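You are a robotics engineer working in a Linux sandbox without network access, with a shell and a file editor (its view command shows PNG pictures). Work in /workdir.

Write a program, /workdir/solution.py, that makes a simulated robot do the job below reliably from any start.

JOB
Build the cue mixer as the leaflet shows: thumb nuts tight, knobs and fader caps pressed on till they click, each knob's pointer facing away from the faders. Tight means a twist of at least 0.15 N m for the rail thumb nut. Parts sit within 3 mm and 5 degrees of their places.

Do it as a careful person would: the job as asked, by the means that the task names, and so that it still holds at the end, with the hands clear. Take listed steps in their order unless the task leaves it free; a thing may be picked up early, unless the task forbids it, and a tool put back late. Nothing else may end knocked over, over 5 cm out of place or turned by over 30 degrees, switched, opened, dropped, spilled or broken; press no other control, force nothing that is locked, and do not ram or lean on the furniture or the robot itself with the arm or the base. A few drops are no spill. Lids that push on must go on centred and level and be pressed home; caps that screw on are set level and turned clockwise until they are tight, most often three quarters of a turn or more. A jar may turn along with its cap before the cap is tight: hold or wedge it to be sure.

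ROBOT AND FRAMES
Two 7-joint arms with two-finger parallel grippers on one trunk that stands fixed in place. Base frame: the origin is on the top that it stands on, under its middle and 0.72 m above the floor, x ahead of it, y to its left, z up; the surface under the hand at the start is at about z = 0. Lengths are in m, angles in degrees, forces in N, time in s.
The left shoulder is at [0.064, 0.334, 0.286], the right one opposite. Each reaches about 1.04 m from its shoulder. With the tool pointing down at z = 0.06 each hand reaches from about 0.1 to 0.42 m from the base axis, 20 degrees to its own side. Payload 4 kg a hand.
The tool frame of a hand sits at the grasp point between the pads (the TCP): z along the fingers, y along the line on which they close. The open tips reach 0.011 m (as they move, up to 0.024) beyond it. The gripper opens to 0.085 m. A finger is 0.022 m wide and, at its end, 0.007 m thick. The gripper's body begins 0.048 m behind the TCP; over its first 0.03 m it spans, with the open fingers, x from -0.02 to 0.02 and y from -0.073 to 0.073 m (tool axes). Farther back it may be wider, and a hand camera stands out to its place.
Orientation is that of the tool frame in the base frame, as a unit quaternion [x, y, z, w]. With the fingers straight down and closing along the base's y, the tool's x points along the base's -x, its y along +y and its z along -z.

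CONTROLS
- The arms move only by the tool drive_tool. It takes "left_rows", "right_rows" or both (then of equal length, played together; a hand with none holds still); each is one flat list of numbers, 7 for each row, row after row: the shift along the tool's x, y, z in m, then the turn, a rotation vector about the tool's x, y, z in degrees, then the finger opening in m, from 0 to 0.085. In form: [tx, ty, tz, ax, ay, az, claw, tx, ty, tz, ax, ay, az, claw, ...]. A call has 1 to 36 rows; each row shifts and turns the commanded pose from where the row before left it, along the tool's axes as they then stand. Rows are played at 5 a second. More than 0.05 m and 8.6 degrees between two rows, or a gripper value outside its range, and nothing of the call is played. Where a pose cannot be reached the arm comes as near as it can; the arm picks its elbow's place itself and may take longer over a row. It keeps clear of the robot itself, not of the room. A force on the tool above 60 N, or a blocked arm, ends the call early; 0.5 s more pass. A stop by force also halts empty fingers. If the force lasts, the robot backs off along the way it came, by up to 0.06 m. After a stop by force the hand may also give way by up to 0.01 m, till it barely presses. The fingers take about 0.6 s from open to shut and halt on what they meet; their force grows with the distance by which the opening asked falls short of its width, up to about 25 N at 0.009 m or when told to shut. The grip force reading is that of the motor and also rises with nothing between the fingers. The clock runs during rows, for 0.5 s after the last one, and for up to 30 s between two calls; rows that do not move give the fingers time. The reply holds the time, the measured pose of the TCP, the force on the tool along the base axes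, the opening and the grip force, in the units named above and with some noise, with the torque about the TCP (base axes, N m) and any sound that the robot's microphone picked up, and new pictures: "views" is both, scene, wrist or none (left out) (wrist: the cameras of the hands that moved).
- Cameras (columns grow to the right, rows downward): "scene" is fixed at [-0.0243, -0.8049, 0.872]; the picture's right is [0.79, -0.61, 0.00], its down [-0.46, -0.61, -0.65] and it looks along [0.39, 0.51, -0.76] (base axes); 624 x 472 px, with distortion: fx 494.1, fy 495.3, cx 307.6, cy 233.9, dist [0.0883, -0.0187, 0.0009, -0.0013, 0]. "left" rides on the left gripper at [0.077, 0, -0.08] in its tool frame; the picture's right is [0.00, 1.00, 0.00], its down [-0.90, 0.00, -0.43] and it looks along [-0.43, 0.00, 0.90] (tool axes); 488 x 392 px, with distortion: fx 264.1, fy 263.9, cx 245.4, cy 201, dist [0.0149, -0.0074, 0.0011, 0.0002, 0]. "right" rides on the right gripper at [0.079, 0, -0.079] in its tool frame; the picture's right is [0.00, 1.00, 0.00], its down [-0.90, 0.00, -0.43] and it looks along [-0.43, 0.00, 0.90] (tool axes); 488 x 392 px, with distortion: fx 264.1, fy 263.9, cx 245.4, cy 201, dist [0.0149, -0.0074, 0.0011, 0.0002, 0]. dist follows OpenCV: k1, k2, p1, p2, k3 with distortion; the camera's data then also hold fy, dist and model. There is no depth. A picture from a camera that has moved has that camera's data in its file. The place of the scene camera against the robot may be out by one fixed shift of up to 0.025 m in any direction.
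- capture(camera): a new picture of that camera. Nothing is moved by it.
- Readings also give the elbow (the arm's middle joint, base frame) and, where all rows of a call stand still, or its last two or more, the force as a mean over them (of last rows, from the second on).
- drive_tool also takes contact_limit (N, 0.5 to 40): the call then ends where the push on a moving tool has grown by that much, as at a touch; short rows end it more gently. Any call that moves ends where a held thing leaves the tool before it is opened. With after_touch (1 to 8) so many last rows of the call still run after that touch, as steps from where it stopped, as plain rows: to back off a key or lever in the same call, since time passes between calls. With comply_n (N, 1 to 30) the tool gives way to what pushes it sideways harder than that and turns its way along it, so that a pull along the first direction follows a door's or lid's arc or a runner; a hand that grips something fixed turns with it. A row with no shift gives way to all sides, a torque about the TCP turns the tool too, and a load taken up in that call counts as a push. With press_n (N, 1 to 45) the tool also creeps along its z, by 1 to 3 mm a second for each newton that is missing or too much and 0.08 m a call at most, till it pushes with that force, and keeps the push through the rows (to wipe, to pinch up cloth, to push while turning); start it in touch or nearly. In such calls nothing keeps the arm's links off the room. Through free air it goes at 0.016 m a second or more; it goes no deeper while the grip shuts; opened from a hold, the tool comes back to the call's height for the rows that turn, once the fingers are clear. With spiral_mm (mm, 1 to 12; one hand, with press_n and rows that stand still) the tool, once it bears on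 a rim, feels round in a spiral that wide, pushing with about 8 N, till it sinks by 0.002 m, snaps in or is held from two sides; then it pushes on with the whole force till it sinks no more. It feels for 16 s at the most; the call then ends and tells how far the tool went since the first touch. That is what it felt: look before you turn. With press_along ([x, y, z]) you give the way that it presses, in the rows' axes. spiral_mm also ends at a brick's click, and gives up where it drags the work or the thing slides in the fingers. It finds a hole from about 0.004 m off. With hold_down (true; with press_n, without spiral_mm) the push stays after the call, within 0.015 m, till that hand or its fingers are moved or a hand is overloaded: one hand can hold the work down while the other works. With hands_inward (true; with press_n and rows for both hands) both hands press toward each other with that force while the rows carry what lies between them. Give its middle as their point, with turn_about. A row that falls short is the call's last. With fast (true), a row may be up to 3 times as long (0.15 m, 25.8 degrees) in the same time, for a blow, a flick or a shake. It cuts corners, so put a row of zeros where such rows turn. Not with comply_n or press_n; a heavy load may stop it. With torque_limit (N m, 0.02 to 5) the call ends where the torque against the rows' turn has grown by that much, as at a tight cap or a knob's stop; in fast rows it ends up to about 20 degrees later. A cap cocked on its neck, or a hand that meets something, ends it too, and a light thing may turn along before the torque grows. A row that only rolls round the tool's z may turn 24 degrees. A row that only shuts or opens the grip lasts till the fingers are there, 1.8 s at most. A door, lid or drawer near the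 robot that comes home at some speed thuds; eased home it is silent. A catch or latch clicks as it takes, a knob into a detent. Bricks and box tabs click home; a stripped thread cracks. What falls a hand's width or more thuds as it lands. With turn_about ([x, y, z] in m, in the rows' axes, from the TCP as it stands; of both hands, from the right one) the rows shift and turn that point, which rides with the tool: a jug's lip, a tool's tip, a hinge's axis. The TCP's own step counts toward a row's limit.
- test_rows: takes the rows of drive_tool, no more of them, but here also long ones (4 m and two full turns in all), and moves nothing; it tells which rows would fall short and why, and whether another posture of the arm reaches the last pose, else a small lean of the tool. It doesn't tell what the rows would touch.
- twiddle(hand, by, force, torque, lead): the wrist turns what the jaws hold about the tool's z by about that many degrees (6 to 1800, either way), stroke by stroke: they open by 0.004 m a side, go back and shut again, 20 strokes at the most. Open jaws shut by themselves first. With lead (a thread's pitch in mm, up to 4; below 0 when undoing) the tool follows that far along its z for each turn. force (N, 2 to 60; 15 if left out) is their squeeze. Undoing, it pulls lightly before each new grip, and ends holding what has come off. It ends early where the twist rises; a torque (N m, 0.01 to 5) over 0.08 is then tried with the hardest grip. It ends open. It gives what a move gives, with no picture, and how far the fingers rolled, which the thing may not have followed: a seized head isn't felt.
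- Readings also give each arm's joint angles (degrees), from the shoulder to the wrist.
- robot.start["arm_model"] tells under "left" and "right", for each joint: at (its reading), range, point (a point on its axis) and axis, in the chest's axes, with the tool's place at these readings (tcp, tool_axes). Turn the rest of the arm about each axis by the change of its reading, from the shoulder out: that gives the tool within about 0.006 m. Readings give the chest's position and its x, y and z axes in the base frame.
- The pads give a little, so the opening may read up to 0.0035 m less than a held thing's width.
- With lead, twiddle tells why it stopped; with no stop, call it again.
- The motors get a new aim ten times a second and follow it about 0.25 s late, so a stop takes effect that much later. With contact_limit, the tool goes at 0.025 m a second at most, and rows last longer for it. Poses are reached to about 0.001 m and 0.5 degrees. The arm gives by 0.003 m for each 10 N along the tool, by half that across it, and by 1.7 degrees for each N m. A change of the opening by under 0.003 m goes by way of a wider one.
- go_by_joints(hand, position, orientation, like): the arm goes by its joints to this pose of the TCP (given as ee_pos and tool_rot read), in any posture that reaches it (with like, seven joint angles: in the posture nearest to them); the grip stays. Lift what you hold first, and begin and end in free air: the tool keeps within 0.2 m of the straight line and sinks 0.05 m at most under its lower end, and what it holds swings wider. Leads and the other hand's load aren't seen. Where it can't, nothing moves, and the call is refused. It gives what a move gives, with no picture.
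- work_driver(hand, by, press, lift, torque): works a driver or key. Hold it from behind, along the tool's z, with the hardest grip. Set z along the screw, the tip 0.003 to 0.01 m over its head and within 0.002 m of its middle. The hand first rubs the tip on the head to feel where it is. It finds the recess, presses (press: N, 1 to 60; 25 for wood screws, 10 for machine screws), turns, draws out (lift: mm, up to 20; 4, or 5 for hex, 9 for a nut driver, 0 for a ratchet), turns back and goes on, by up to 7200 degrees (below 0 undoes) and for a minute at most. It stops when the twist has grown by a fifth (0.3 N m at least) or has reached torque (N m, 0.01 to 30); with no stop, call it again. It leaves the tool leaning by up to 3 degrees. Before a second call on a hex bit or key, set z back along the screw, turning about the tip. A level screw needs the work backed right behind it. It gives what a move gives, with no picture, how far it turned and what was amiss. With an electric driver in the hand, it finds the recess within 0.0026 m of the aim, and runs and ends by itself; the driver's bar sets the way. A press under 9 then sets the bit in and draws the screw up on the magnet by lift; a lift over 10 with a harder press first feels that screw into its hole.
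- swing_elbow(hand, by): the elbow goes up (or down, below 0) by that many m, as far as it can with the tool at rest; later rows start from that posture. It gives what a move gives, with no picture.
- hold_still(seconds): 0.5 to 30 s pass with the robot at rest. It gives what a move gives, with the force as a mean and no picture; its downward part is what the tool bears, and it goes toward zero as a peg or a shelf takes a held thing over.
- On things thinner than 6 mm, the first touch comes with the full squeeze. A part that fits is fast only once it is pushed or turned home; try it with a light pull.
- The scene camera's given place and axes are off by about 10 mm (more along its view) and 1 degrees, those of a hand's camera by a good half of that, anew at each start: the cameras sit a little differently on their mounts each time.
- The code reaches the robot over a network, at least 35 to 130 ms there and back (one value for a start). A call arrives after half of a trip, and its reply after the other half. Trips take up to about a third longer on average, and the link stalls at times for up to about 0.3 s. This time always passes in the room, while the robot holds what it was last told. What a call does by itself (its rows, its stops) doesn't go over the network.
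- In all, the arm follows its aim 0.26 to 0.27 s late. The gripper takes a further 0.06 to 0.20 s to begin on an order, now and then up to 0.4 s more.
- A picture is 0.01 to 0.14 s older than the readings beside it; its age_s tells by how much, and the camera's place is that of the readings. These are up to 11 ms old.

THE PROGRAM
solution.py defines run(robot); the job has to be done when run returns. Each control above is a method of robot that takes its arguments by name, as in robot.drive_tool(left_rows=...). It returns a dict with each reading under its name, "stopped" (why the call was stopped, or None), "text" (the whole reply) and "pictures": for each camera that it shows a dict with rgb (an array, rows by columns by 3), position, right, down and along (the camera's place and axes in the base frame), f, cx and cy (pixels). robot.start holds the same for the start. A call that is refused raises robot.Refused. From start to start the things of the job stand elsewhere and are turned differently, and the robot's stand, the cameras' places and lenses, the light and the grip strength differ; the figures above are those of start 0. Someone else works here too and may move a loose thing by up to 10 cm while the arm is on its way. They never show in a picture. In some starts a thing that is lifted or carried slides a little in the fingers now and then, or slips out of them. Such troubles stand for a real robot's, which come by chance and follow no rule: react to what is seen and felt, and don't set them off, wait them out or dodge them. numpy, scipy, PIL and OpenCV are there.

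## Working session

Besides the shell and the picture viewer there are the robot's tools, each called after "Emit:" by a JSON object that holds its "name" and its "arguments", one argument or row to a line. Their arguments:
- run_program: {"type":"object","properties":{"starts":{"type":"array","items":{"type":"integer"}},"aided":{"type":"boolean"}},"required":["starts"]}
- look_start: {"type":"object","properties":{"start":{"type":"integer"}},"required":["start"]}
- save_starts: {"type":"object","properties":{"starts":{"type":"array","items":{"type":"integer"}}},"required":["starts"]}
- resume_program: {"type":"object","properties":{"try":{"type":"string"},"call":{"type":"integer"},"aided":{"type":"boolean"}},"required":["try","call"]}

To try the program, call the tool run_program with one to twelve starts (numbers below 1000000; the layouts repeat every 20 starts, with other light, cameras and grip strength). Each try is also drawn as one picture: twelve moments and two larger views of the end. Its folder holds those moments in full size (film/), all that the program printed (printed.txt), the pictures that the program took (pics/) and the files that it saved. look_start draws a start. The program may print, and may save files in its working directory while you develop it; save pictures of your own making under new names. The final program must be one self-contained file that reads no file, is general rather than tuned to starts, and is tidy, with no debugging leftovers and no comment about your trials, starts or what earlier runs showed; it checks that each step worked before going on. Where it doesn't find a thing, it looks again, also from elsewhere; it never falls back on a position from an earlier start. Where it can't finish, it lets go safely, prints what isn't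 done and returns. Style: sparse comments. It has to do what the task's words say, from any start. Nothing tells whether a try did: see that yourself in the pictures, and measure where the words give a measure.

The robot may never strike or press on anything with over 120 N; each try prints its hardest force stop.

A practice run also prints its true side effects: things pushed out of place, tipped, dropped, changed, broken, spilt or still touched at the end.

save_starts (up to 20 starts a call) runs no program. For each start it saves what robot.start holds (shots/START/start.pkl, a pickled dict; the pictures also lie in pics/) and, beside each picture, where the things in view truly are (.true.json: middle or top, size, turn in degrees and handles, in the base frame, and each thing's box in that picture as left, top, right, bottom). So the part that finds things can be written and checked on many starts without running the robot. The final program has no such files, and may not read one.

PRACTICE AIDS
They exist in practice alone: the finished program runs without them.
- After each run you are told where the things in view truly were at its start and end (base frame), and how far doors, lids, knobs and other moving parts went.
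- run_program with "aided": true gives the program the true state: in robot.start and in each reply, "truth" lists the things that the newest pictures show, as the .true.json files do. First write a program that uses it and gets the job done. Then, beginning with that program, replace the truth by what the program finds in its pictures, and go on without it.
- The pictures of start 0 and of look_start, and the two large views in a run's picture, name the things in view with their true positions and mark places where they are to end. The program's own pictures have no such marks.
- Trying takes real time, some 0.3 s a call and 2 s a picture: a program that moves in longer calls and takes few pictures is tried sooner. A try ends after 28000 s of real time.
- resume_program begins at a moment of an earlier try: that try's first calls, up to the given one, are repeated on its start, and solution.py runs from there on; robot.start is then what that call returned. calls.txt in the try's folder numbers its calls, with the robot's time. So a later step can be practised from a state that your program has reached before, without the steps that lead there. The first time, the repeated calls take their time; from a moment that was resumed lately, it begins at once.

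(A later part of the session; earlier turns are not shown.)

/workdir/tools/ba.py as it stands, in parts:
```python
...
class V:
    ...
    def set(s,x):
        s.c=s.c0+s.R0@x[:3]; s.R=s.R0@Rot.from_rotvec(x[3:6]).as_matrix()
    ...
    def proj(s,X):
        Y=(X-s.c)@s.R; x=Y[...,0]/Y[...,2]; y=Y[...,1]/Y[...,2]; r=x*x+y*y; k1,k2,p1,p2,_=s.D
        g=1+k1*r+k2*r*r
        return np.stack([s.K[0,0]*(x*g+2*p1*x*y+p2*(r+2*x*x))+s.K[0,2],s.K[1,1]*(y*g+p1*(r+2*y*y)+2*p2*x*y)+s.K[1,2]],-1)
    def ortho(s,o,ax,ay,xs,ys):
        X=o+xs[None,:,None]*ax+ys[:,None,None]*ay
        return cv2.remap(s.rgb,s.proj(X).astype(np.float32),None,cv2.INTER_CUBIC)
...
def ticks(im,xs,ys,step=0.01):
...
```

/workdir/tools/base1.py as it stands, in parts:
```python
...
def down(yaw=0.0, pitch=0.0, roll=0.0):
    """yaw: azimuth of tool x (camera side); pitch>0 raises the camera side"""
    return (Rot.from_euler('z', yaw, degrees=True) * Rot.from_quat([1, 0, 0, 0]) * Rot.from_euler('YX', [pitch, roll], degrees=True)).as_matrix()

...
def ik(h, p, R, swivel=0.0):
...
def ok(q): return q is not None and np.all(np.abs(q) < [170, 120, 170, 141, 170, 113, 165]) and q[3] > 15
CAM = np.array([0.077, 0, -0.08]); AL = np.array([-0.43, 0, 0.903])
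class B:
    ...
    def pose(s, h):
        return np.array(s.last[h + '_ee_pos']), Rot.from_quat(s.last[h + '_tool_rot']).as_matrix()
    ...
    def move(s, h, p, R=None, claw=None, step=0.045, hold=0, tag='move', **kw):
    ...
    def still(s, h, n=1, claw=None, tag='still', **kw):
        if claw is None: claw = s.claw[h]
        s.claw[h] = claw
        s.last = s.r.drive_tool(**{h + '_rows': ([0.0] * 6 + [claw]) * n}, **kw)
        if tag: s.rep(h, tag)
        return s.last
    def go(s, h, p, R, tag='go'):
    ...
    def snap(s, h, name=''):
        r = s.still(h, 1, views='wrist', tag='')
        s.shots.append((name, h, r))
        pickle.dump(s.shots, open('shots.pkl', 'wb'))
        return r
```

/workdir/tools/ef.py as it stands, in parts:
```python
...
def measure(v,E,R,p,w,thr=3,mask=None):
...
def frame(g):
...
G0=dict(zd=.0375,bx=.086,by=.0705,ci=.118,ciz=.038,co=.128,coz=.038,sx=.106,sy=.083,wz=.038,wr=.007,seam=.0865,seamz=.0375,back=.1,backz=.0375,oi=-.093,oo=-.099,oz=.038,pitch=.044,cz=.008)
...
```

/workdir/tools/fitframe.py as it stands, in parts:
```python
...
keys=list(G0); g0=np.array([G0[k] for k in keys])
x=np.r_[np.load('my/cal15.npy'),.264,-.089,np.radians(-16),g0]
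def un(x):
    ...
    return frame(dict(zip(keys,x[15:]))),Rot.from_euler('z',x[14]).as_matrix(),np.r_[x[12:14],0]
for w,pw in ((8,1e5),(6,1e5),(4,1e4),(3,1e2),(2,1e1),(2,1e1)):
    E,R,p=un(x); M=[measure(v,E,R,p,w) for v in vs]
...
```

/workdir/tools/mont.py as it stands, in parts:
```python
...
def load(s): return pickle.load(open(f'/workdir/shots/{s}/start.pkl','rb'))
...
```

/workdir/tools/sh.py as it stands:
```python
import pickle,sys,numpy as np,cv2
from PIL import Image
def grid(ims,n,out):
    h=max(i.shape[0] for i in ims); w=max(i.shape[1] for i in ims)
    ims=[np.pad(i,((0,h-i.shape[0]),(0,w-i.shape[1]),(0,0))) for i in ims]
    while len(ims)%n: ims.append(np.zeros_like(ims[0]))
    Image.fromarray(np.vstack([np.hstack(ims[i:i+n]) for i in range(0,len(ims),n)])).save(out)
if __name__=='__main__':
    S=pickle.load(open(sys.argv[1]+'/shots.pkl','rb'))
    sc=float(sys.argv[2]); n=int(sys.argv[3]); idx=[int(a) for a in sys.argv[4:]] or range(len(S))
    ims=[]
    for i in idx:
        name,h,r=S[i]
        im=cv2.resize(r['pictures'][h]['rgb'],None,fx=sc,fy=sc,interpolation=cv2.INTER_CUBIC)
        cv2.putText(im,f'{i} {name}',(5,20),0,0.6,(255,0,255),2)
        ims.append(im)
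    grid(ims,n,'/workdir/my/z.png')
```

```bash
cd /workdir; python3 - <<'E'
import numpy as np,re
x=np.load('my/cal15.npy'); x[6:9]+=[-.0005,-.0028,-.0008]; x[9:]+=np.radians([-.48,.2,.25]); np.save('my/cal15.npy',x)
s=open('tools/ef.py').read()
s=re.sub(r'G0=dict\(.*\)','G0=dict(zd=.0388,bx=.0864,by=.0714,ci=.1165,ciz=.0388,co=.1275,coz=.0395,sx=.104,sy=.082,wz=.0416,wr=.0072,seam=.0856,seamz=.0387,back=.1002,backz=.0382,oi=-.0927,oo=-.0991,oz=.0394,pitch=.044,cz=.012)',s)
open('tools/ef.py','w').write(s)
E
sed -i 's/.264,-.089,np.radians(-16)/.2635,-.0887,np.radians(-14.6)/; s/((8,1e5),(6,1e5),(4,1e4),/((4,1e4),/' tools/fitframe.py; python3 tools/fitframe.py
```

```text
4 6274 0.39559750407475935
3 6064 0.30781699541073093
2 5886 0.21023315461605274
2 5635 0.18618556620363252
[-4.368  9.288 -9.995] [-0.371 -0.005 -0.262]
[ 4.503  1.689 -5.62 ] [ 0.666  0.21  -0.774]
[263.452 -88.692] -14.65708094776905 {'zd': 38.83, 'bx': 86.44, 'by': 71.4, 'ci': 116.48, 'ciz': 38.75, 'co': 127.46, 'coz': 39.46, 'sx': 104.13, 'sy': 82.12, 'wz': 41.6, 'wr': 7.19, 'seam': 85.62, 'seamz': 38.72, 'back': 100.21, 'backz': 38.2, 'oi': -92.74, 'oo': -99.12, 'oz': 39.43, 'pitch': 44.09, 'cz': 12.15}
back 292 0.225
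bx 715 0.171
by 782 0.198
ci 582 0.189
co 526 0.18
con 969 0.157
oi 368 0.201
oo 343 0.187
seam 418 0.172
w 620 0.244
[0.1, 0.12, 0.1, 0.08, 0.08, 0.17, 0.09, 0.07, 0.09, 0.28, 0.17, 0.42, 0.2, 0.59, 0.64, 1.4, 1.62, 0.7, 1.36, 0.18, 0.48]
left [ 0.071 -0.117 -0.1  ] [-0.017  0.003 -0.002] 0.07  tcp in fitted cam [  4.588  26.919 115.75 ]  in given [  4.668  26.838 115.642]
left [0.694 0.464 0.138] [ 0.098 -0.111 -0.006] 0.08  tcp in fitted cam [  4.347  26.708 115.971]  in given [  4.819  26.974 116.165]
left [0.058 0.307 0.085] [ 0.046  0.005 -0.014] 0.07  tcp in fitted cam [  4.541  27.618 116.162]  in given [  4.615  27.832 116.27 ]
left [1.434 0.515 0.15 ] [ 0.077 -0.234 -0.025] 0.07  tcp in fitted cam [  3.565  27.611 115.78 ]  in given [  4.538  27.975 115.984]
left [0.039 0.136 0.163] [ 0.042 -0.008 -0.032] 0.07  tcp in fitted cam [  3.401  27.152 115.927]  in given [  3.438  27.199 116.111]
left [0.577 1.387 0.163] [ 0.192 -0.1   -0.041] 0.08  tcp in fitted cam [  3.179  26.887 115.772]  in given [  3.569  27.884 116.039]
left [-0.434  0.403  0.014] [0.079 0.096 0.005] 0.07  tcp in fitted cam [  4.112  26.083 115.475]  in given [  3.868  26.326 115.52 ]
left [0.656 0.563 0.225] [ 0.109 -0.111 -0.02 ] 0.07  tcp in fitted cam [  3.484  26.123 115.781]  in given [  3.923  26.464 116.066]
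left [ 0.418 -0.023 -0.057] [ 0.012 -0.094 -0.029] 0.05  tcp in fitted cam [  4.698  27.443 115.989]  in given [  4.94   27.395 115.946]
left [0.013 0.536 0.084] [ 0.08  -0.043 -0.02 ] 0.07  tcp in fitted cam [  3.395  26.923 115.457]  in given [  3.328  27.296 115.585]
left [ 0.362 -0.181  0.05 ] [-0.    -0.081 -0.021] 0.08  tcp in fitted cam [  4.367  26.634 115.739]  in given [  4.577  26.453 115.794]
right [-1.744 -2.182 -0.379] [-0.57   0.272  0.28 ] 0.07  tcp in fitted cam [ -4.423  37.268 110.257]  in given [ -5.799  36.138 109.54 ]
right [-0.824 -2.165 -1.013] [-0.429  0.109  0.237] 0.07  tcp in fitted cam [ -4.973  36.701 110.233]  in given [ -5.71   35.32  108.973]
right [-1.715 -3.665 -1.258] [-0.518  0.273  0.241] 0.06  tcp in fitted cam [ -4.737  37.61  110.558]  in given [ -6.034  34.891 109.012]
right [-0.48  -4.402 -1.16 ] [-0.478  0.055  0.236] 0.06  tcp in fitted cam [ -5.903  37.777 110.191]  in given [ -6.373  34.251 108.767]
right [ 0.145 -3.747 -1.082] [-0.507  0.314  0.248] 0.08  tcp in fitted cam [ -5.707  37.219 110.382]  in given [ -5.068  34.419 109.039]
right [ 1.421 -4.031 -0.945] [-0.408  0.082  0.226] 0.06  tcp in fitted cam [ -6.618  37.105 110.198]  in given [ -5.132  33.842 109.047]
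right [ 0.103 -1.525 -0.297] [-0.449  0.298  0.281] 0.09  tcp in fitted cam [ -5.359  36.34  109.82 ]  in given [ -4.844  35.653 109.278]
right [ 0.881 -2.174 -1.017] [-0.421  0.151  0.248] 0.06  tcp in fitted cam [ -5.781  36.353 110.279]  in given [ -4.737  34.967 109.035]
right [-1.724 -3.125 -0.785] [-0.509  0.19   0.239] 0.06  tcp in fitted cam [ -4.635  37.404 110.312]  in given [ -6.108  35.212 109.233]
right [-0.476 -2.178 -0.531] [-0.543  0.22   0.27 ] 0.08  tcp in fitted cam [ -4.842  36.618 109.868]  in given [ -5.042  35.45  109.025]
```

```bash
cd /workdir; cat > tools/fitframe2.py <<'E'
import sys; sys.path.insert(0,'tools')
from ef import *
S=pickle.load(open('runs/004_start15/shots.pkl','rb'))
keys=list(G0); g0=np.array([G0[k] for k in keys])
for h in ('left','right'):
  vs=[V(h,d) for n,hh,d in S if hh==h]
  c=np.load('my/cal15.npy')
  x=np.r_[c[:6] if h=='left' else c[6:],.2635,-.0887,np.radians(-14.6),0,0,g0]
  def un(x):
    for v in vs: v.set(x[:6])
    return frame(dict(zip(keys,x[11:]))),Rot.from_euler('zxy',x[8:11]).as_matrix(),np.r_[x[6:8],0]
  for w,pw in ((4,1e4),(3,1e2),(2,1e1),(2,1e1)):
    E,R,p=un(x); M=[measure(v,E,R,p,w) for v in vs]
    def res(x,split=False):
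        E,R,p=un(x); X=E['X']@R.T+p
        r=[((v.proj(X[i])-u)*n).sum(1) for v,(i,u,n) in zip(vs,M)]
        return r if split else np.concatenate(r+[(x[11:]-g0)*min(pw,200)]*int(max(1,pw/1000)))
    x=least_squares(res,x,loss='cauchy',f_scale=w/6,x_scale=0.001,max_nfev=15).x
    r=res(x)
  print(w,len(r),np.median(abs(r)))
  print(x[:3]*1000,np.degrees(x[3:6]))
  print(x[6:8]*1000,np.degrees(x[8:11]),{k:float(round(a*1000,2)) for k,a in zip(keys,x[11:])})
  rs=res(x,True)
  print([float(np.median(abs(a)).round(2)) for a in rs]); E,R,p=un(x)
  for v,(i,u,n) in zip(vs,M):
    X=E['X'][i]@R.T+p; x0=x[:6]; v.set(x0); c0=v.c; R0=v.R
    def f(y): v.set(x0+np.r_[y,0,0,0]); return ((v.proj(X)-u)*n).sum(1)
    y=least_squares(f,np.zeros(3),loss='cauchy',f_scale=.3,x_scale=.001).x
    med=np.median(abs(f(y)))
    e=np.array(v.d[v.h+'_ee_pos'])
    print(v.h,y[:3]*1000,med.round(2),' tcp in given',1000*R0.T@(e-c0))
E
python3 tools/fitframe2.py
```

```text
2 3201 0.0968028930973962
[ -4.486   9.507 -10.094] [-0.335 -0.026 -0.052]
[263.369 -88.64 ] [-14.873   0.005  -0.033] {'zd': 39.01, 'bx': 86.41, 'by': 71.4, 'ci': 116.48, 'ciz': 38.89, 'co': 127.52, 'coz': 39.48, 'sx': 104.15, 'sy': 82.11, 'wz': 41.74, 'wr': 7.2, 'seam': 85.55, 'seamz': 39.06, 'back': 100.19, 'backz': 38.49, 'oi': -92.83, 'oo': -99.26, 'oz': 39.34, 'pitch': 44.04, 'cz': 12.57}
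[0.09, 0.1, 0.07, 0.08, 0.09, 0.11, 0.12, 0.09, 0.09, 0.16, 0.12]
left [ 0.007  0.063 -0.028] 0.06  tcp in given [  4.928  26.673 115.721]
left [ 0.041 -0.06  -0.012] 0.08  tcp in given [  5.079  26.809 116.244]
left [-0.036  0.037  0.032] 0.07  tcp in given [  4.878  27.668 116.349]
left [-0.044  0.018  0.011] 0.07  tcp in given [  4.802  27.811 116.062]
left [-0.02  -0.12   0.067] 0.06  tcp in given [  3.699  27.039 116.19 ]
left [ 0.046  0.125 -0.099] 0.08  tcp in given [  3.832  27.724 116.118]
left [ 0.093  0.073 -0.06 ] 0.08  tcp in given [  4.126  26.164 115.6  ]
left [ 0.09  -0.054  0.086] 0.07  tcp in given [  4.182  26.303 116.146]
left [-0.076 -0.104 -0.063] 0.07  tcp in given [  5.202  27.229 116.025]
left [-0.079  0.147 -0.001] 0.08  tcp in given [  3.589  27.136 115.665]
left [ 0.07  -0.136  0.031] 0.09  tcp in given [  4.836  26.289 115.873]
2 2893 0.08338319917249609
[ 3.942 -2.337 -4.031] [ 0.111  0.424 -0.393]
[264.466 -89.665] [-14.781  -0.014  -0.023] {'zd': 36.55, 'bx': 86.29, 'by': 71.31, 'ci': 116.17, 'ciz': 36.63, 'co': 127.25, 'coz': 37.16, 'sx': 103.96, 'sy': 82.0, 'wz': 39.31, 'wr': 7.16, 'seam': 85.41, 'seamz': 36.68, 'back': 99.87, 'backz': 36.45, 'oi': -92.8, 'oo': -99.16, 'oz': 36.74, 'pitch': 43.95, 'cz': 10.35}
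[0.08, 0.07, 0.07, 0.06, 0.09, 0.08, 0.1, 0.07, 0.08, 0.19]
right [-0.059  0.022  0.059] 0.07  tcp in given [ -5.426  39.138 108.271]
right [ 0.028  0.042 -0.008] 0.07  tcp in given [ -5.34   38.325 107.696]
right [-0.004  0.02  -0.033] 0.08  tcp in given [ -5.667  37.898 107.73 ]
right [ 0.016  0.078 -0.112] 0.07  tcp in given [ -6.009  37.263 107.477]
right [ 0.046 -0.069  0.1  ] 0.06  tcp in given [ -4.704  37.419 107.756]
right [0.112 0.009 0.026] 0.07  tcp in given [ -4.772  36.843 107.758]
right [-0.01   0.113 -0.043] 0.08  tcp in given [ -4.473  38.649 108.008]
right [-0.045 -0.003  0.025] 0.06  tcp in given [ -4.37   37.966 107.758]
right [-0.007  0.038  0.021] 0.06  tcp in given [ -5.74   38.217 107.954]
right [ 0.026 -0.177 -0.038] 0.08  tcp in given [ -4.671  38.45  107.752]
```

```bash
cd /workdir; python3 - <<'E'
import sys; sys.path.insert(0,'tools')
from ef import *
S=pickle.load(open('runs/004_start15/shots.pkl','rb'))
d0=pickle.load(open('shots/15/start.pkl','rb'))
for h,fp in (('left',[263.369,-88.64,39.01]),('right',[264.466,-89.665,36.55])):
    vs=[V(h,d) for n,hh,d in S if hh==h]+[V(h,d0)]
    A=np.vstack([np.c_[v.R0,np.eye(3)] for v in vs]); y=np.concatenate([v.c0-v.d[h+'_ee_pos'] for v in vs])
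    x=np.linalg.lstsq(A,y,rcond=None)[0]; print(h,x*1000,np.array(fp)-x[3:]*1000); print(((A@x-y)*1000).reshape(-1,3).T.round(2))
E
```

```text
left [   0.046  -37.39  -105.128   -0.374    0.685    0.664] [263.743 -89.325  38.346]
[[-0.04  0.02  0.04 -0.04 -0.17  0.15 -0.03 -0.09  0.01  0.25 -0.11  0.01]
 [ 0.22  0.07 -0.14  0.08 -0.08  0.05 -0.16 -0.21  0.03  0.07 -0.11  0.19]
 [ 0.12 -0.21 -0.01 -0.01 -0.14 -0.06  0.01 -0.12  0.05  0.37 -0.06  0.05]]
right [   0.049  -35.025 -105.459    0.732   -0.329   -1.666] [263.734 -89.336  38.216]
[[-0.24 -0.04  0.11 -0.24 -0.09  0.01  0.15  0.05  0.06  0.15  0.08]
 [ 0.04 -0.04  0.06 -0.04  0.01 -0.05  0.07  0.08 -0.04 -0.29  0.2 ]
 [ 0.02  0.02 -0.02  0.23 -0.25 -0.05  0.05 -0.03 -0.11  0.15  0.  ]]
```

```bash
cd /workdir; cat tools/base1.py > solution.py; cat >> solution.py <<'E'

def run(robot):
    b = B(robot)
    _go=b.go
    b.go=lambda h,p,R,tag='': _go(h,p,R,tag)
    def up(h):
        p,R=b.pose(h); b.move(h,[p[0],p[1],max(p[2],0.15)],tag='')
    def look(h,target,dist,yaw,pitch,name):
        R = down(yaw, pitch)
        p = np.array(target) - R @ (CAM + AL * dist)
        if not ok(ik(h,p,R)): print('skip',name,yaw,pitch); return
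        if b.go(h,[p[0],p[1],max(p[2],0.15)],R):
            b.move(h,p,R,tag=''); b.snap(h,name); up(h)
    b.go('right', [0.2, -0.65, 0.35], down(-60))
    h='left'
    for yaw,pitch,d in ((-14,0,.17),(-14,25,.17),(-14,70,.22),(76,0,.2),(-104,0,.2),(-104,60,.22),(166,0,.17),(166,-30,.15)):
        look(h,[.553,-.045,.03],d,yaw,pitch,'drum')
    for yaw,pitch,d in ((-11,0,.2),(79,10,.17),(-101,10,.17)):
        look(h,[.35,.273,.04],d,yaw,pitch,'master')
    for yaw,pitch,d in ((0,0,.15),(90,0,.15),(-90,0,.15),(-160,-35,.13)):
        look(h,[.462,-.143,.01],d,yaw,pitch,'knob')
    look(h,[.66,.27,.05],.35,-120,0,'spool'); look(h,[.66,.27,.05],.35,120,0,'spool')
    b.go('left', [0.2, 0.65, 0.35], down(60))
    h='right'
    for yaw,pitch,d in ((0,0,.15),(90,0,.15),(-90,0,.15),(-160,-35,.13),(-45,70,.2)):
        look(h,[.274,-.561,.01],d,yaw,pitch,'nut')
    for yaw,pitch,d in ((0,0,.15),(90,0,.15),(-90,0,.15),(-100,-35,.13),(100,-35,.13)):
        look(h,[.285,-.315,.02],d,yaw,pitch,'cap')
    for yaw,pitch,d in ((0,0,.22),(90,10,.25),(-90,10,.25),(150,-20,.2)):
        look(h,[.434,-.405,.02],d,yaw,pitch,'rail')
    look(h,[.62,-.47,.1],.42,150,0,'leaf'); look(h,[.62,-.47,.1],.42,-90,20,'leaf');look(h,[.62,-.47,.1],.42,90,20,'leaf')
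    b.go(h,[.33,-.65,.2],down(-45))
    for o in (0.085,0.05,0.03,0.018,0.0):
        b.move(h,[.33,-.65,.035],down(-45),claw=o,hold=3,tag='')
        b.move(h,[.33,-.65,.005],step=0.001,contact_limit=3)
        b.still(h,4); b.snap(h,'touch')
    print(b.last['text'])
    up(h)
E
```

```text
(no output)
```

Emit:
{"name": "run_program", "arguments": {
  "starts": [15],
  "aided": true
}}

```text
start 15: the program ran to its end; ended at 311 s after 132 calls; force stops 0; side effects: none; picture: runs/007_start15/film.png
truly, at the start (base frame, m): mixer frame middle [0.264, -0.089, 0.03], turned -15.0 degrees; vocal strip middle [0.383, 0.195, 0.031], turned -99.0 degrees; guitar strip middle [0.365, 0.414, 0.027], turned -141.0 degrees; drum strip middle [0.553, -0.045, 0.022], turned -14.0 degrees; master strip middle [0.35, 0.273, 0.031], turned -101.0 degrees; clamp rail middle [0.434, -0.405, 0.021], turned -90.0 degrees; clamp rail middle [0.474, -0.405, 0.021], turned -90.0 degrees; rail thumb nut middle [0.406, -0.593, 0.008], turned -71.0 degrees; rail thumb nut middle [0.274, -0.561, 0.008], turned -63.0 degrees; rail thumb nut middle [0.188, -0.417, 0.008], turned -16.0 degrees; rail thumb nut middle [0.292, -0.449, 0.017], turned 148.0 degrees; vocal knob middle [0.462, -0.143, 0.009], turned 39.0 degrees; guitar knob middle [0.541, -0.188, 0.009], turned 102.0 degrees; drum knob middle [0.234, -0.251, 0.009], turned -79.0 degrees; vocal knob middle [0.161, -0.252, 0.009], turned 89.0 degrees; guitar knob middle [0.262, -0.49, 0.018], turned -137.0 degrees
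truly, at the end (base frame, m): mixer frame middle [0.264, -0.089, 0.03], turned -15.0 degrees; vocal strip middle [0.383, 0.195, 0.031], turned -99.0 degrees; guitar strip middle [0.365, 0.414, 0.027], turned -141.0 degrees; drum strip middle [0.553, -0.045, 0.022], turned -14.0 degrees; master strip middle [0.35, 0.273, 0.031], turned -101.0 degrees; clamp rail middle [0.434, -0.405, 0.021], turned -90.0 degrees; clamp rail middle [0.474, -0.405, 0.021], turned -90.0 degrees; rail thumb nut middle [0.406, -0.593, 0.008], turned -71.0 degrees; rail thumb nut middle [0.274, -0.561, 0.008], turned -63.0 degrees; rail thumb nut middle [0.188, -0.417, 0.008], turned -16.0 degrees; rail thumb nut middle [0.292, -0.449, 0.017], turned 148.0 degrees; vocal knob middle [0.462, -0.143, 0.009], turned 39.0 degrees; guitar knob middle [0.541, -0.188, 0.009], turned 102.0 degrees; drum knob middle [0.234, -0.251, 0.009], turned -79.0 degrees; vocal knob middle [0.161, -0.252, 0.009], turned 89.0 degrees; guitar knob middle [0.262, -0.49, 0.018], turned -137.0 degrees
 0.] F=[-0.4, 0.3, 0.4] T=[-0.01, 0.02, -0.02] o=0.0305 g=0.1 stopped in row 13 (right hand): the force on the tool changed by as much as was asked; the commanded pose now lies on the row's line, as far along as the tool got ["stopped in row 13 (right hand): the force on the tool changed by as much as was asked; the commanded pose now lies on the row's line, as far along as the tool got"]
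[still] t=295.2 real=0.8 [ 0.3298 -0.6491  0.0236]  F=[-0.6, -0.3, -0.1] T=[0.02, 0.0, 0.03] o=0.0305 g=0.0  
[move] t=300.7 real=3.3 [ 0.33   -0.6502  0.0243] err [ 0.  -0.2 19.3] [-0.11  0.04 -0.  ] F=[0.0, 1.0, 0.3] T=[0.0, 0.0, 0.03] o=0.0183 g=0.1 stopped in row 14 (right hand): the force on the tool changed by as much as was asked; the commanded pose now lies on the row's line, as far along as the tool got ["stopped in row 14 (right hand): the force on the tool changed by as much as was asked; the commanded pose now lies on the row's line, as far along as the tool got"]
[still] t=302.0 real=0.7 [ 0.3301 -0.6504  0.0243]  F=[-0.7, 0.1, -0.5] T=[0.01, 0.0, 0.01] o=0.0183 g=0.0  
[move] t=307.7 real=3.7 [ 0.3298 -0.6497  0.024 ] err [-0.2  0.3 19. ] [0. 0. 0.] F=[-0.4, -0.9, 0.3] T=[-0.01, 0.02, 0.0] o=0.0 g=31.3 stopped in row 15 (right hand): the force on the tool changed by as much as was asked; the commanded pose now lies on the row's line, as far along as the tool got ["stopped in row 15 (right hand): the force on the tool changed by as much as was asked; the commanded pose now lies on the row's line, as far along as the tool got"]
[still] t=309.1 real=1.0 [ 0.3291 -0.6505  0.0239]  F=[0.2, 1.4, 0.3] T=[0.01, 0.0, 0.03] o=0.0 g=31.9  
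time_s: 309.8
left_ee_pos: [0.2002, 0.65, 0.3501]
left_tool_rot: [0.866, 0.501, 0.001, 0.001]
left_wrist_force: [0.0, 0.3, 0.3]
left_mean force: [-0.09, 0.29, 0.37]
left_torque: [0.0, -0.03, -0.02]
left_opening: 0.0852
left_grasp_force: 0.0
left_joint angles: [-59.2, 5.0, 8.3, 93.3, -0.9, 81.7, 7.5]
left_elbow: [0.0774, 0.3653, 0.7053]
right_ee_pos: [0.3292, -0.6505, 0.0239]
right_tool_rot: [0.924, -0.382, 0.001, 0.0]
right_wrist_force: [-0.1, 0.7, 0.5]
right_mean force: [-0.03, 0.12, 0.33]
right_torque: [-0.01, 0.0, 0.0]
right_opening: 0.0
right_grasp_force: 31.7
right_joint angles: [-49.8, 39.6, 0.7, 111.9, -1.2, 28.4, 6.5]
right_elbow: [0.2295, -0.5365, 0.6114]
right joints allow a turn about the tool's z of: [240.0, -230.0]
chest position: [-0.0003, -0.0001, 0.2857]
chest axes: [[1.0, 0.0, 0.0], [0.0, 1.0, 0.0], [0.0, 0.0, 1.0]]
```

```bash
cd /workdir; python3 tools/sh.py runs/007_start15 0.6 6
```

```text
(no output)
```

View /workdir/my/z.png

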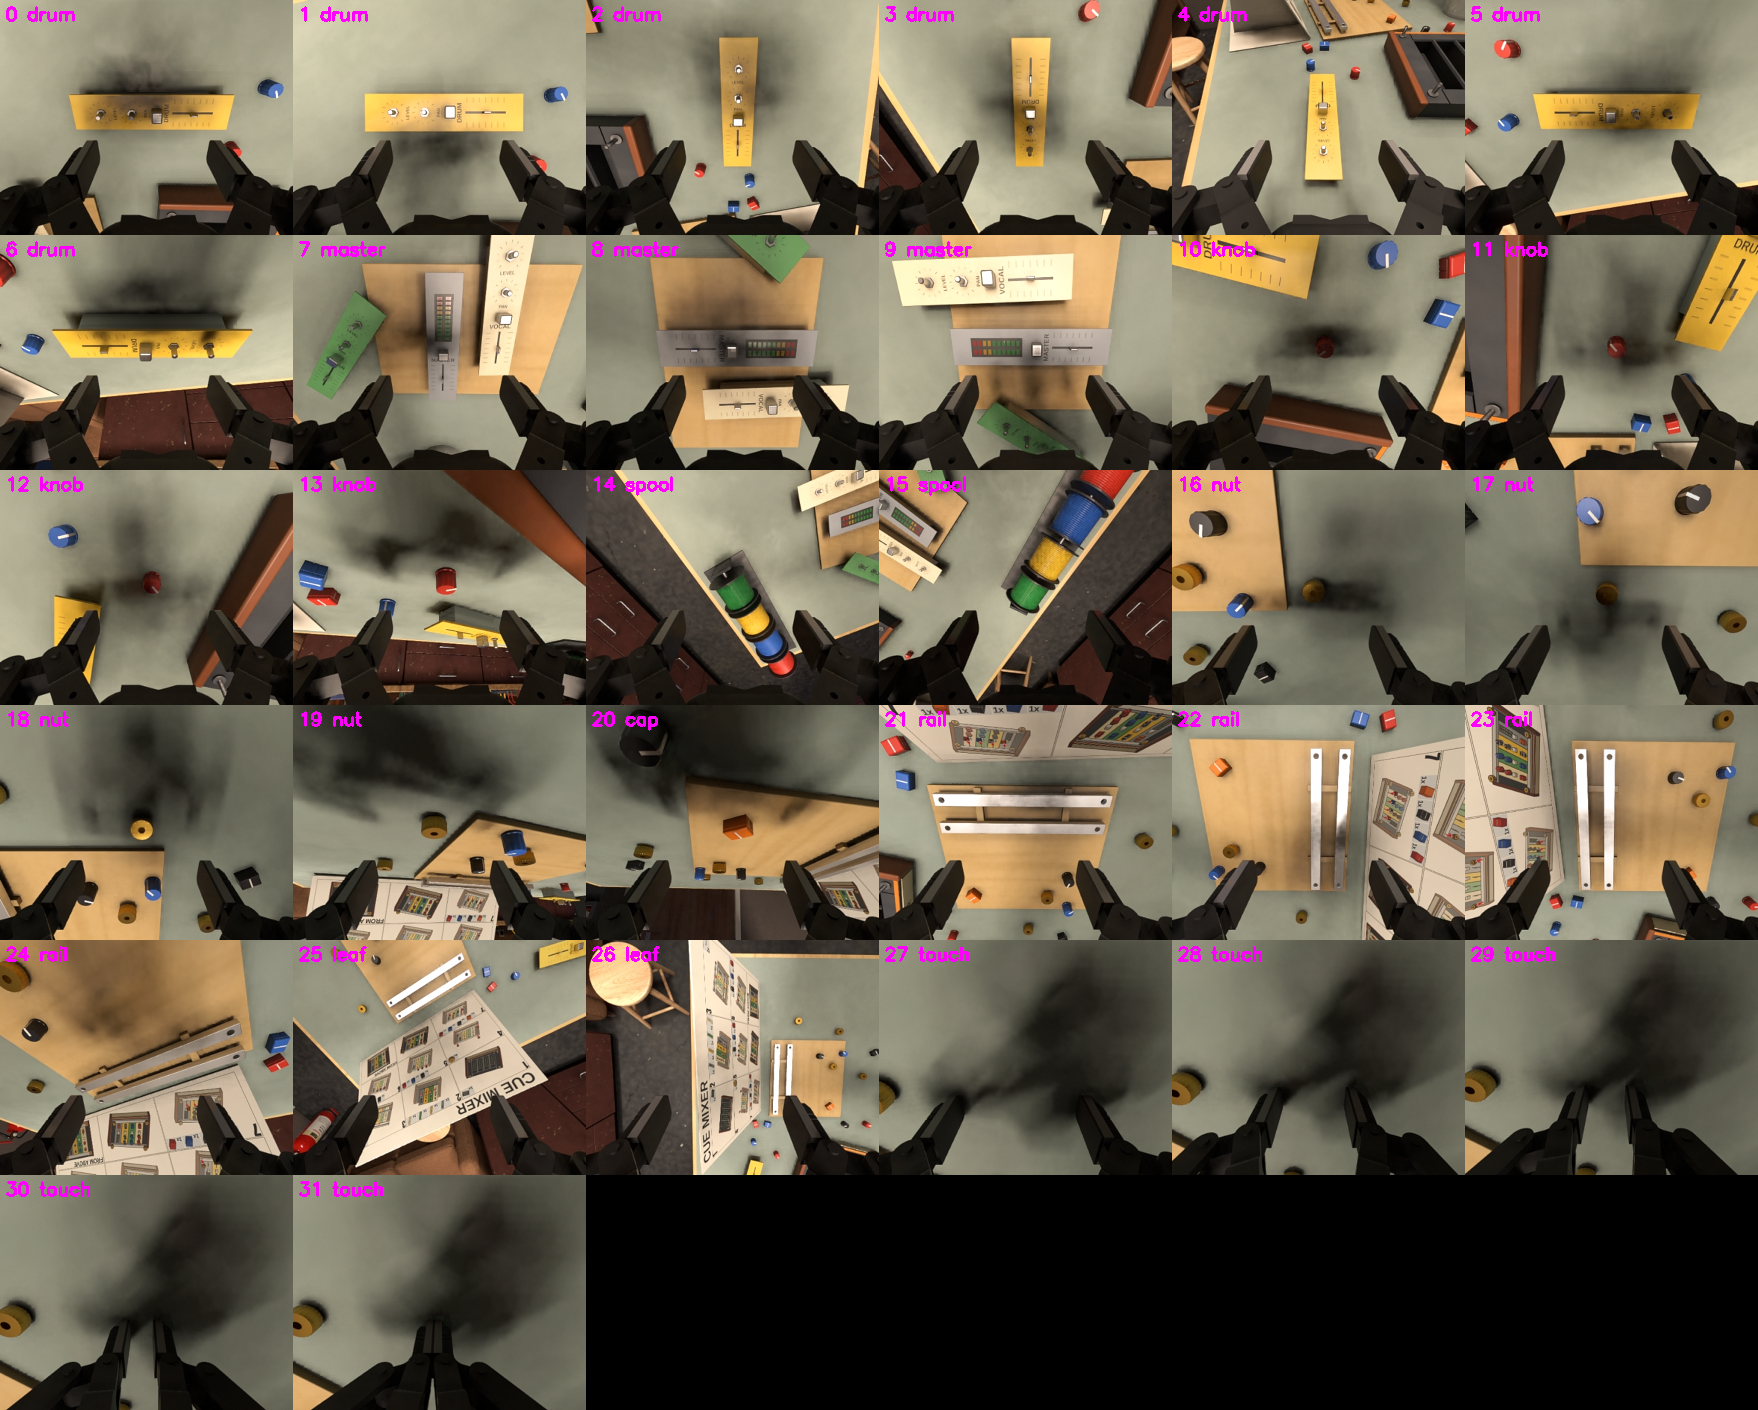

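```bash
cd /workdir; grep still runs/007_start15/printed.txt | cut -c1-120; cat > tools/c15.py <<'E'
import sys; sys.path.insert(0,'/workdir/tools')
from ef import *
from sh import grid
CAL={'left':(np.r_[np.array([-4.486,9.507,-10.094])/1000,np.radians([-0.335,-0.026,-0.052])],np.array([-0.374,0.685,0.9])/1000),'right':(np.r_[np.array([3.942,-2.337,-4.031])/1000,np.radians([0.111,0.424,-0.393])],np.array([0.732,-0.329,-1.5])/1000)}
def load(run):
    vs=[]
    for n,h,d in pickle.load(open(f'/workdir/runs/{run}/shots.pkl','rb')):
        v=V(h,d); v.c0=v.c0-CAL[h][1]; v.set(CAL[h][0]); vs.append(v)
    return vs
def rz(a): return Rot.from_euler('z',a,degrees=True).as_matrix()
def gam(im,g=.7): return (255*(im/255.)**g).astype(np.uint8)
E
python3 - <<'E'
import sys; sys.path.insert(0,'tools')
from c15 import *
vs=load('007_start15'); R=rz(-14)
xs=np.arange(-.1,.1,.00012); ys=np.arange(.028,-.028,-.00012)
for z in np.arange(0.026,0.033,0.0005):
    st=np.array([v.ortho(np.array([.553,-.045,z]),R[:,1],-R[:,0],xs[::3],ys[::3]) for v in vs[:7]]).astype(float)
    m=np.mean(st,0); print(round(z,4),np.mean(np.diff(m,axis=0)**2).round(2),end='; ')
st=np.array([v.ortho(np.array([.553,-.045,0.028]),R[:,1],-R[:,0],xs,ys) for v in vs[:6]])
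a=ticks(np.median(st,0).astype(np.uint8),xs,ys)
zs=np.arange(.055,-.005,-.00012)
b=ticks(gam(vs[6].ortho(np.array([.553,-.045,0]),R[:,1],R[:,2],xs,zs)),xs,zs)
c=ticks(gam(vs[13].ortho(np.array([.553,-.045,0])-R[:,0]*.019,R[:,1],R[:,2],xs,zs)),xs,zs)
grid([a,b,c],1,'my/z.png')
E
```

```text
[still] t=281.2 real=0.9 [ 0.329  -0.6518  0.011 ]  F=[0.5, 0.4, 0.5] T=[-0.03, 0.04, -0.01] o=0.0851 g=0.2  
[still] t=288.5 real=0.7 [ 0.3304 -0.6499  0.0209]  F=[0.5, 0.1, 0.2] T=[0.01, 0.01, 0.02] o=0.0506 g=0.2  
[still] t=295.2 real=0.8 [ 0.3298 -0.6491  0.0236]  F=[-0.6, -0.3, -0.1] T=[0.02, 0.0, 0.03] o=0.0305 g=0.0  
[still] t=302.0 real=0.7 [ 0.3301 -0.6504  0.0243]  F=[-0.7, 0.1, -0.5] T=[0.01, 0.0, 0.01] o=0.0183 g=0.0  
[still] t=309.1 real=1.0 [ 0.3291 -0.6505  0.0239]  F=[0.2, 1.4, 0.3] T=[0.01, 0.0, 0.03] o=0.0 g=31.9  
0.026 9.28; 0.0265 9.95; 0.027 10.89; 0.0275 12.36; 0.028 14.48; 0.0285 16.56; 0.029 16.98; 0.0295 15.29; 0.03 12.88; 0.0305 11.08; 0.031 10.03; 0.0315 9.37; 0.032 8.85; 0.0325 8.4; 0.033 8.06; 
```

View /workdir/my/z.png

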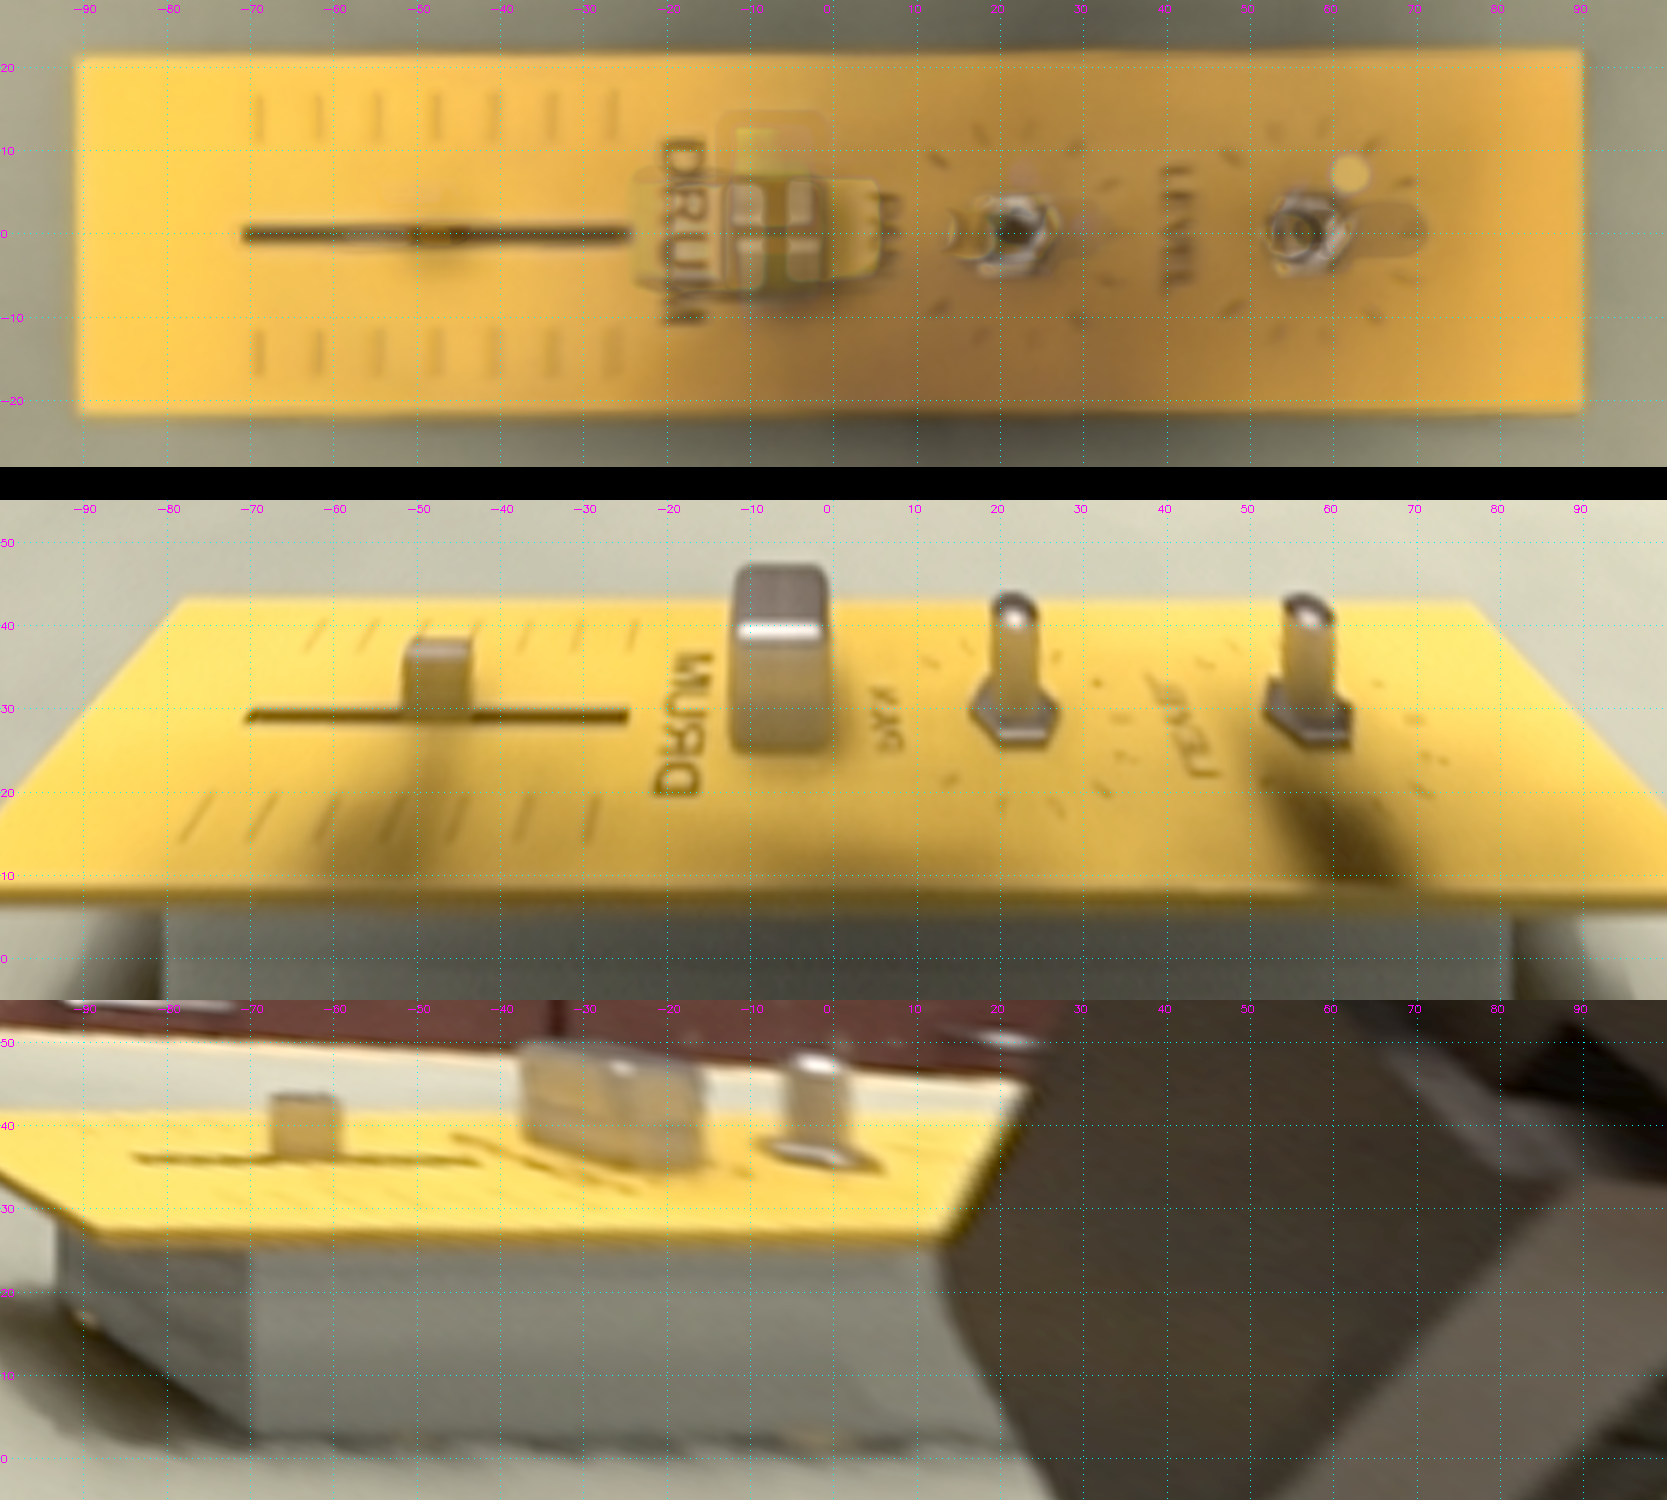

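```bash
cd /workdir; python3 - <<'E'
import sys; sys.path.insert(0,'tools')
from c15 import *
vs=load('007_start15')
def side(v,p,r=.02,z0=-.012,z1=.028):
    p=np.array(p); d=p-v.c; d[2]=0; d/=np.linalg.norm(d); ax=np.array([d[1],-d[0],0])
    xs=np.arange(-r,r,.0001); zs=np.arange(z1,z0,-.0001)
    print('elev',np.degrees(np.arctan2(v.c[2]-p[2]-.01,np.linalg.norm((v.c-p)[:2]))))
    return ticks(gam(v.ortho(p,ax,np.array([0,0,1.]),xs,zs)),xs,zs,.005)
def top(v,p,r=.02):
    xs=np.arange(-r,r,.0001)
    return ticks(gam(v.ortho(np.array(p),np.array([1.,0,0]),np.array([0,1.,0]),xs,-xs)),xs,-xs,.005)
def onz(v,u,z):
    d=v.und([u])[0]@v.R.T; return v.c+d*(z-v.c[2])/d[2]
def tri(L):
    A=0;b=0
    for v,u in L:
        d=v.und([u])[0]@v.R.T; d/=np.linalg.norm(d); M=np.eye(3)-np.outer(d,d); A=A+M; b=b+M@v.c
    return np.linalg.solve(A,b)
cb=tri([(vs[10],(455,130)),(vs[11],(287,315)),(vs[13],(30,180))]); print(cb)
co=onz(vs[20],(253,203),.016); print(co)
ims=[side(vs[13],[.462,-.143,0]),side(vs[6],[.541,-.188,0]),top(vs[10],[.541,-.188,.018]),top(vs[17],[.262,-.49,.027]),
 side(vs[19],[.274,-.561,0]),side(vs[30],[.406,-.593,0]),top(vs[18],[.274,-.561,.015]),top(vs[30],[.406,-.593,.015]),
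 side(vs[20],np.r_[co[:2],.009]),side(vs[13],np.r_[cb[:2],0]),top(vs[10],np.r_[cb[:2],.014]),top(vs[21],[.434,-.509,.025])]
grid(ims,4,'my/z.png')
E
```

```text
[ 0.494 -0.252  0.009]
[ 0.294 -0.315  0.016]
elev 32.33332057995276
elev 30.00853222781613
elev 28.432932024049187
elev 39.153297746489194
elev 27.84627368694559
elev 25.83400427577707
```

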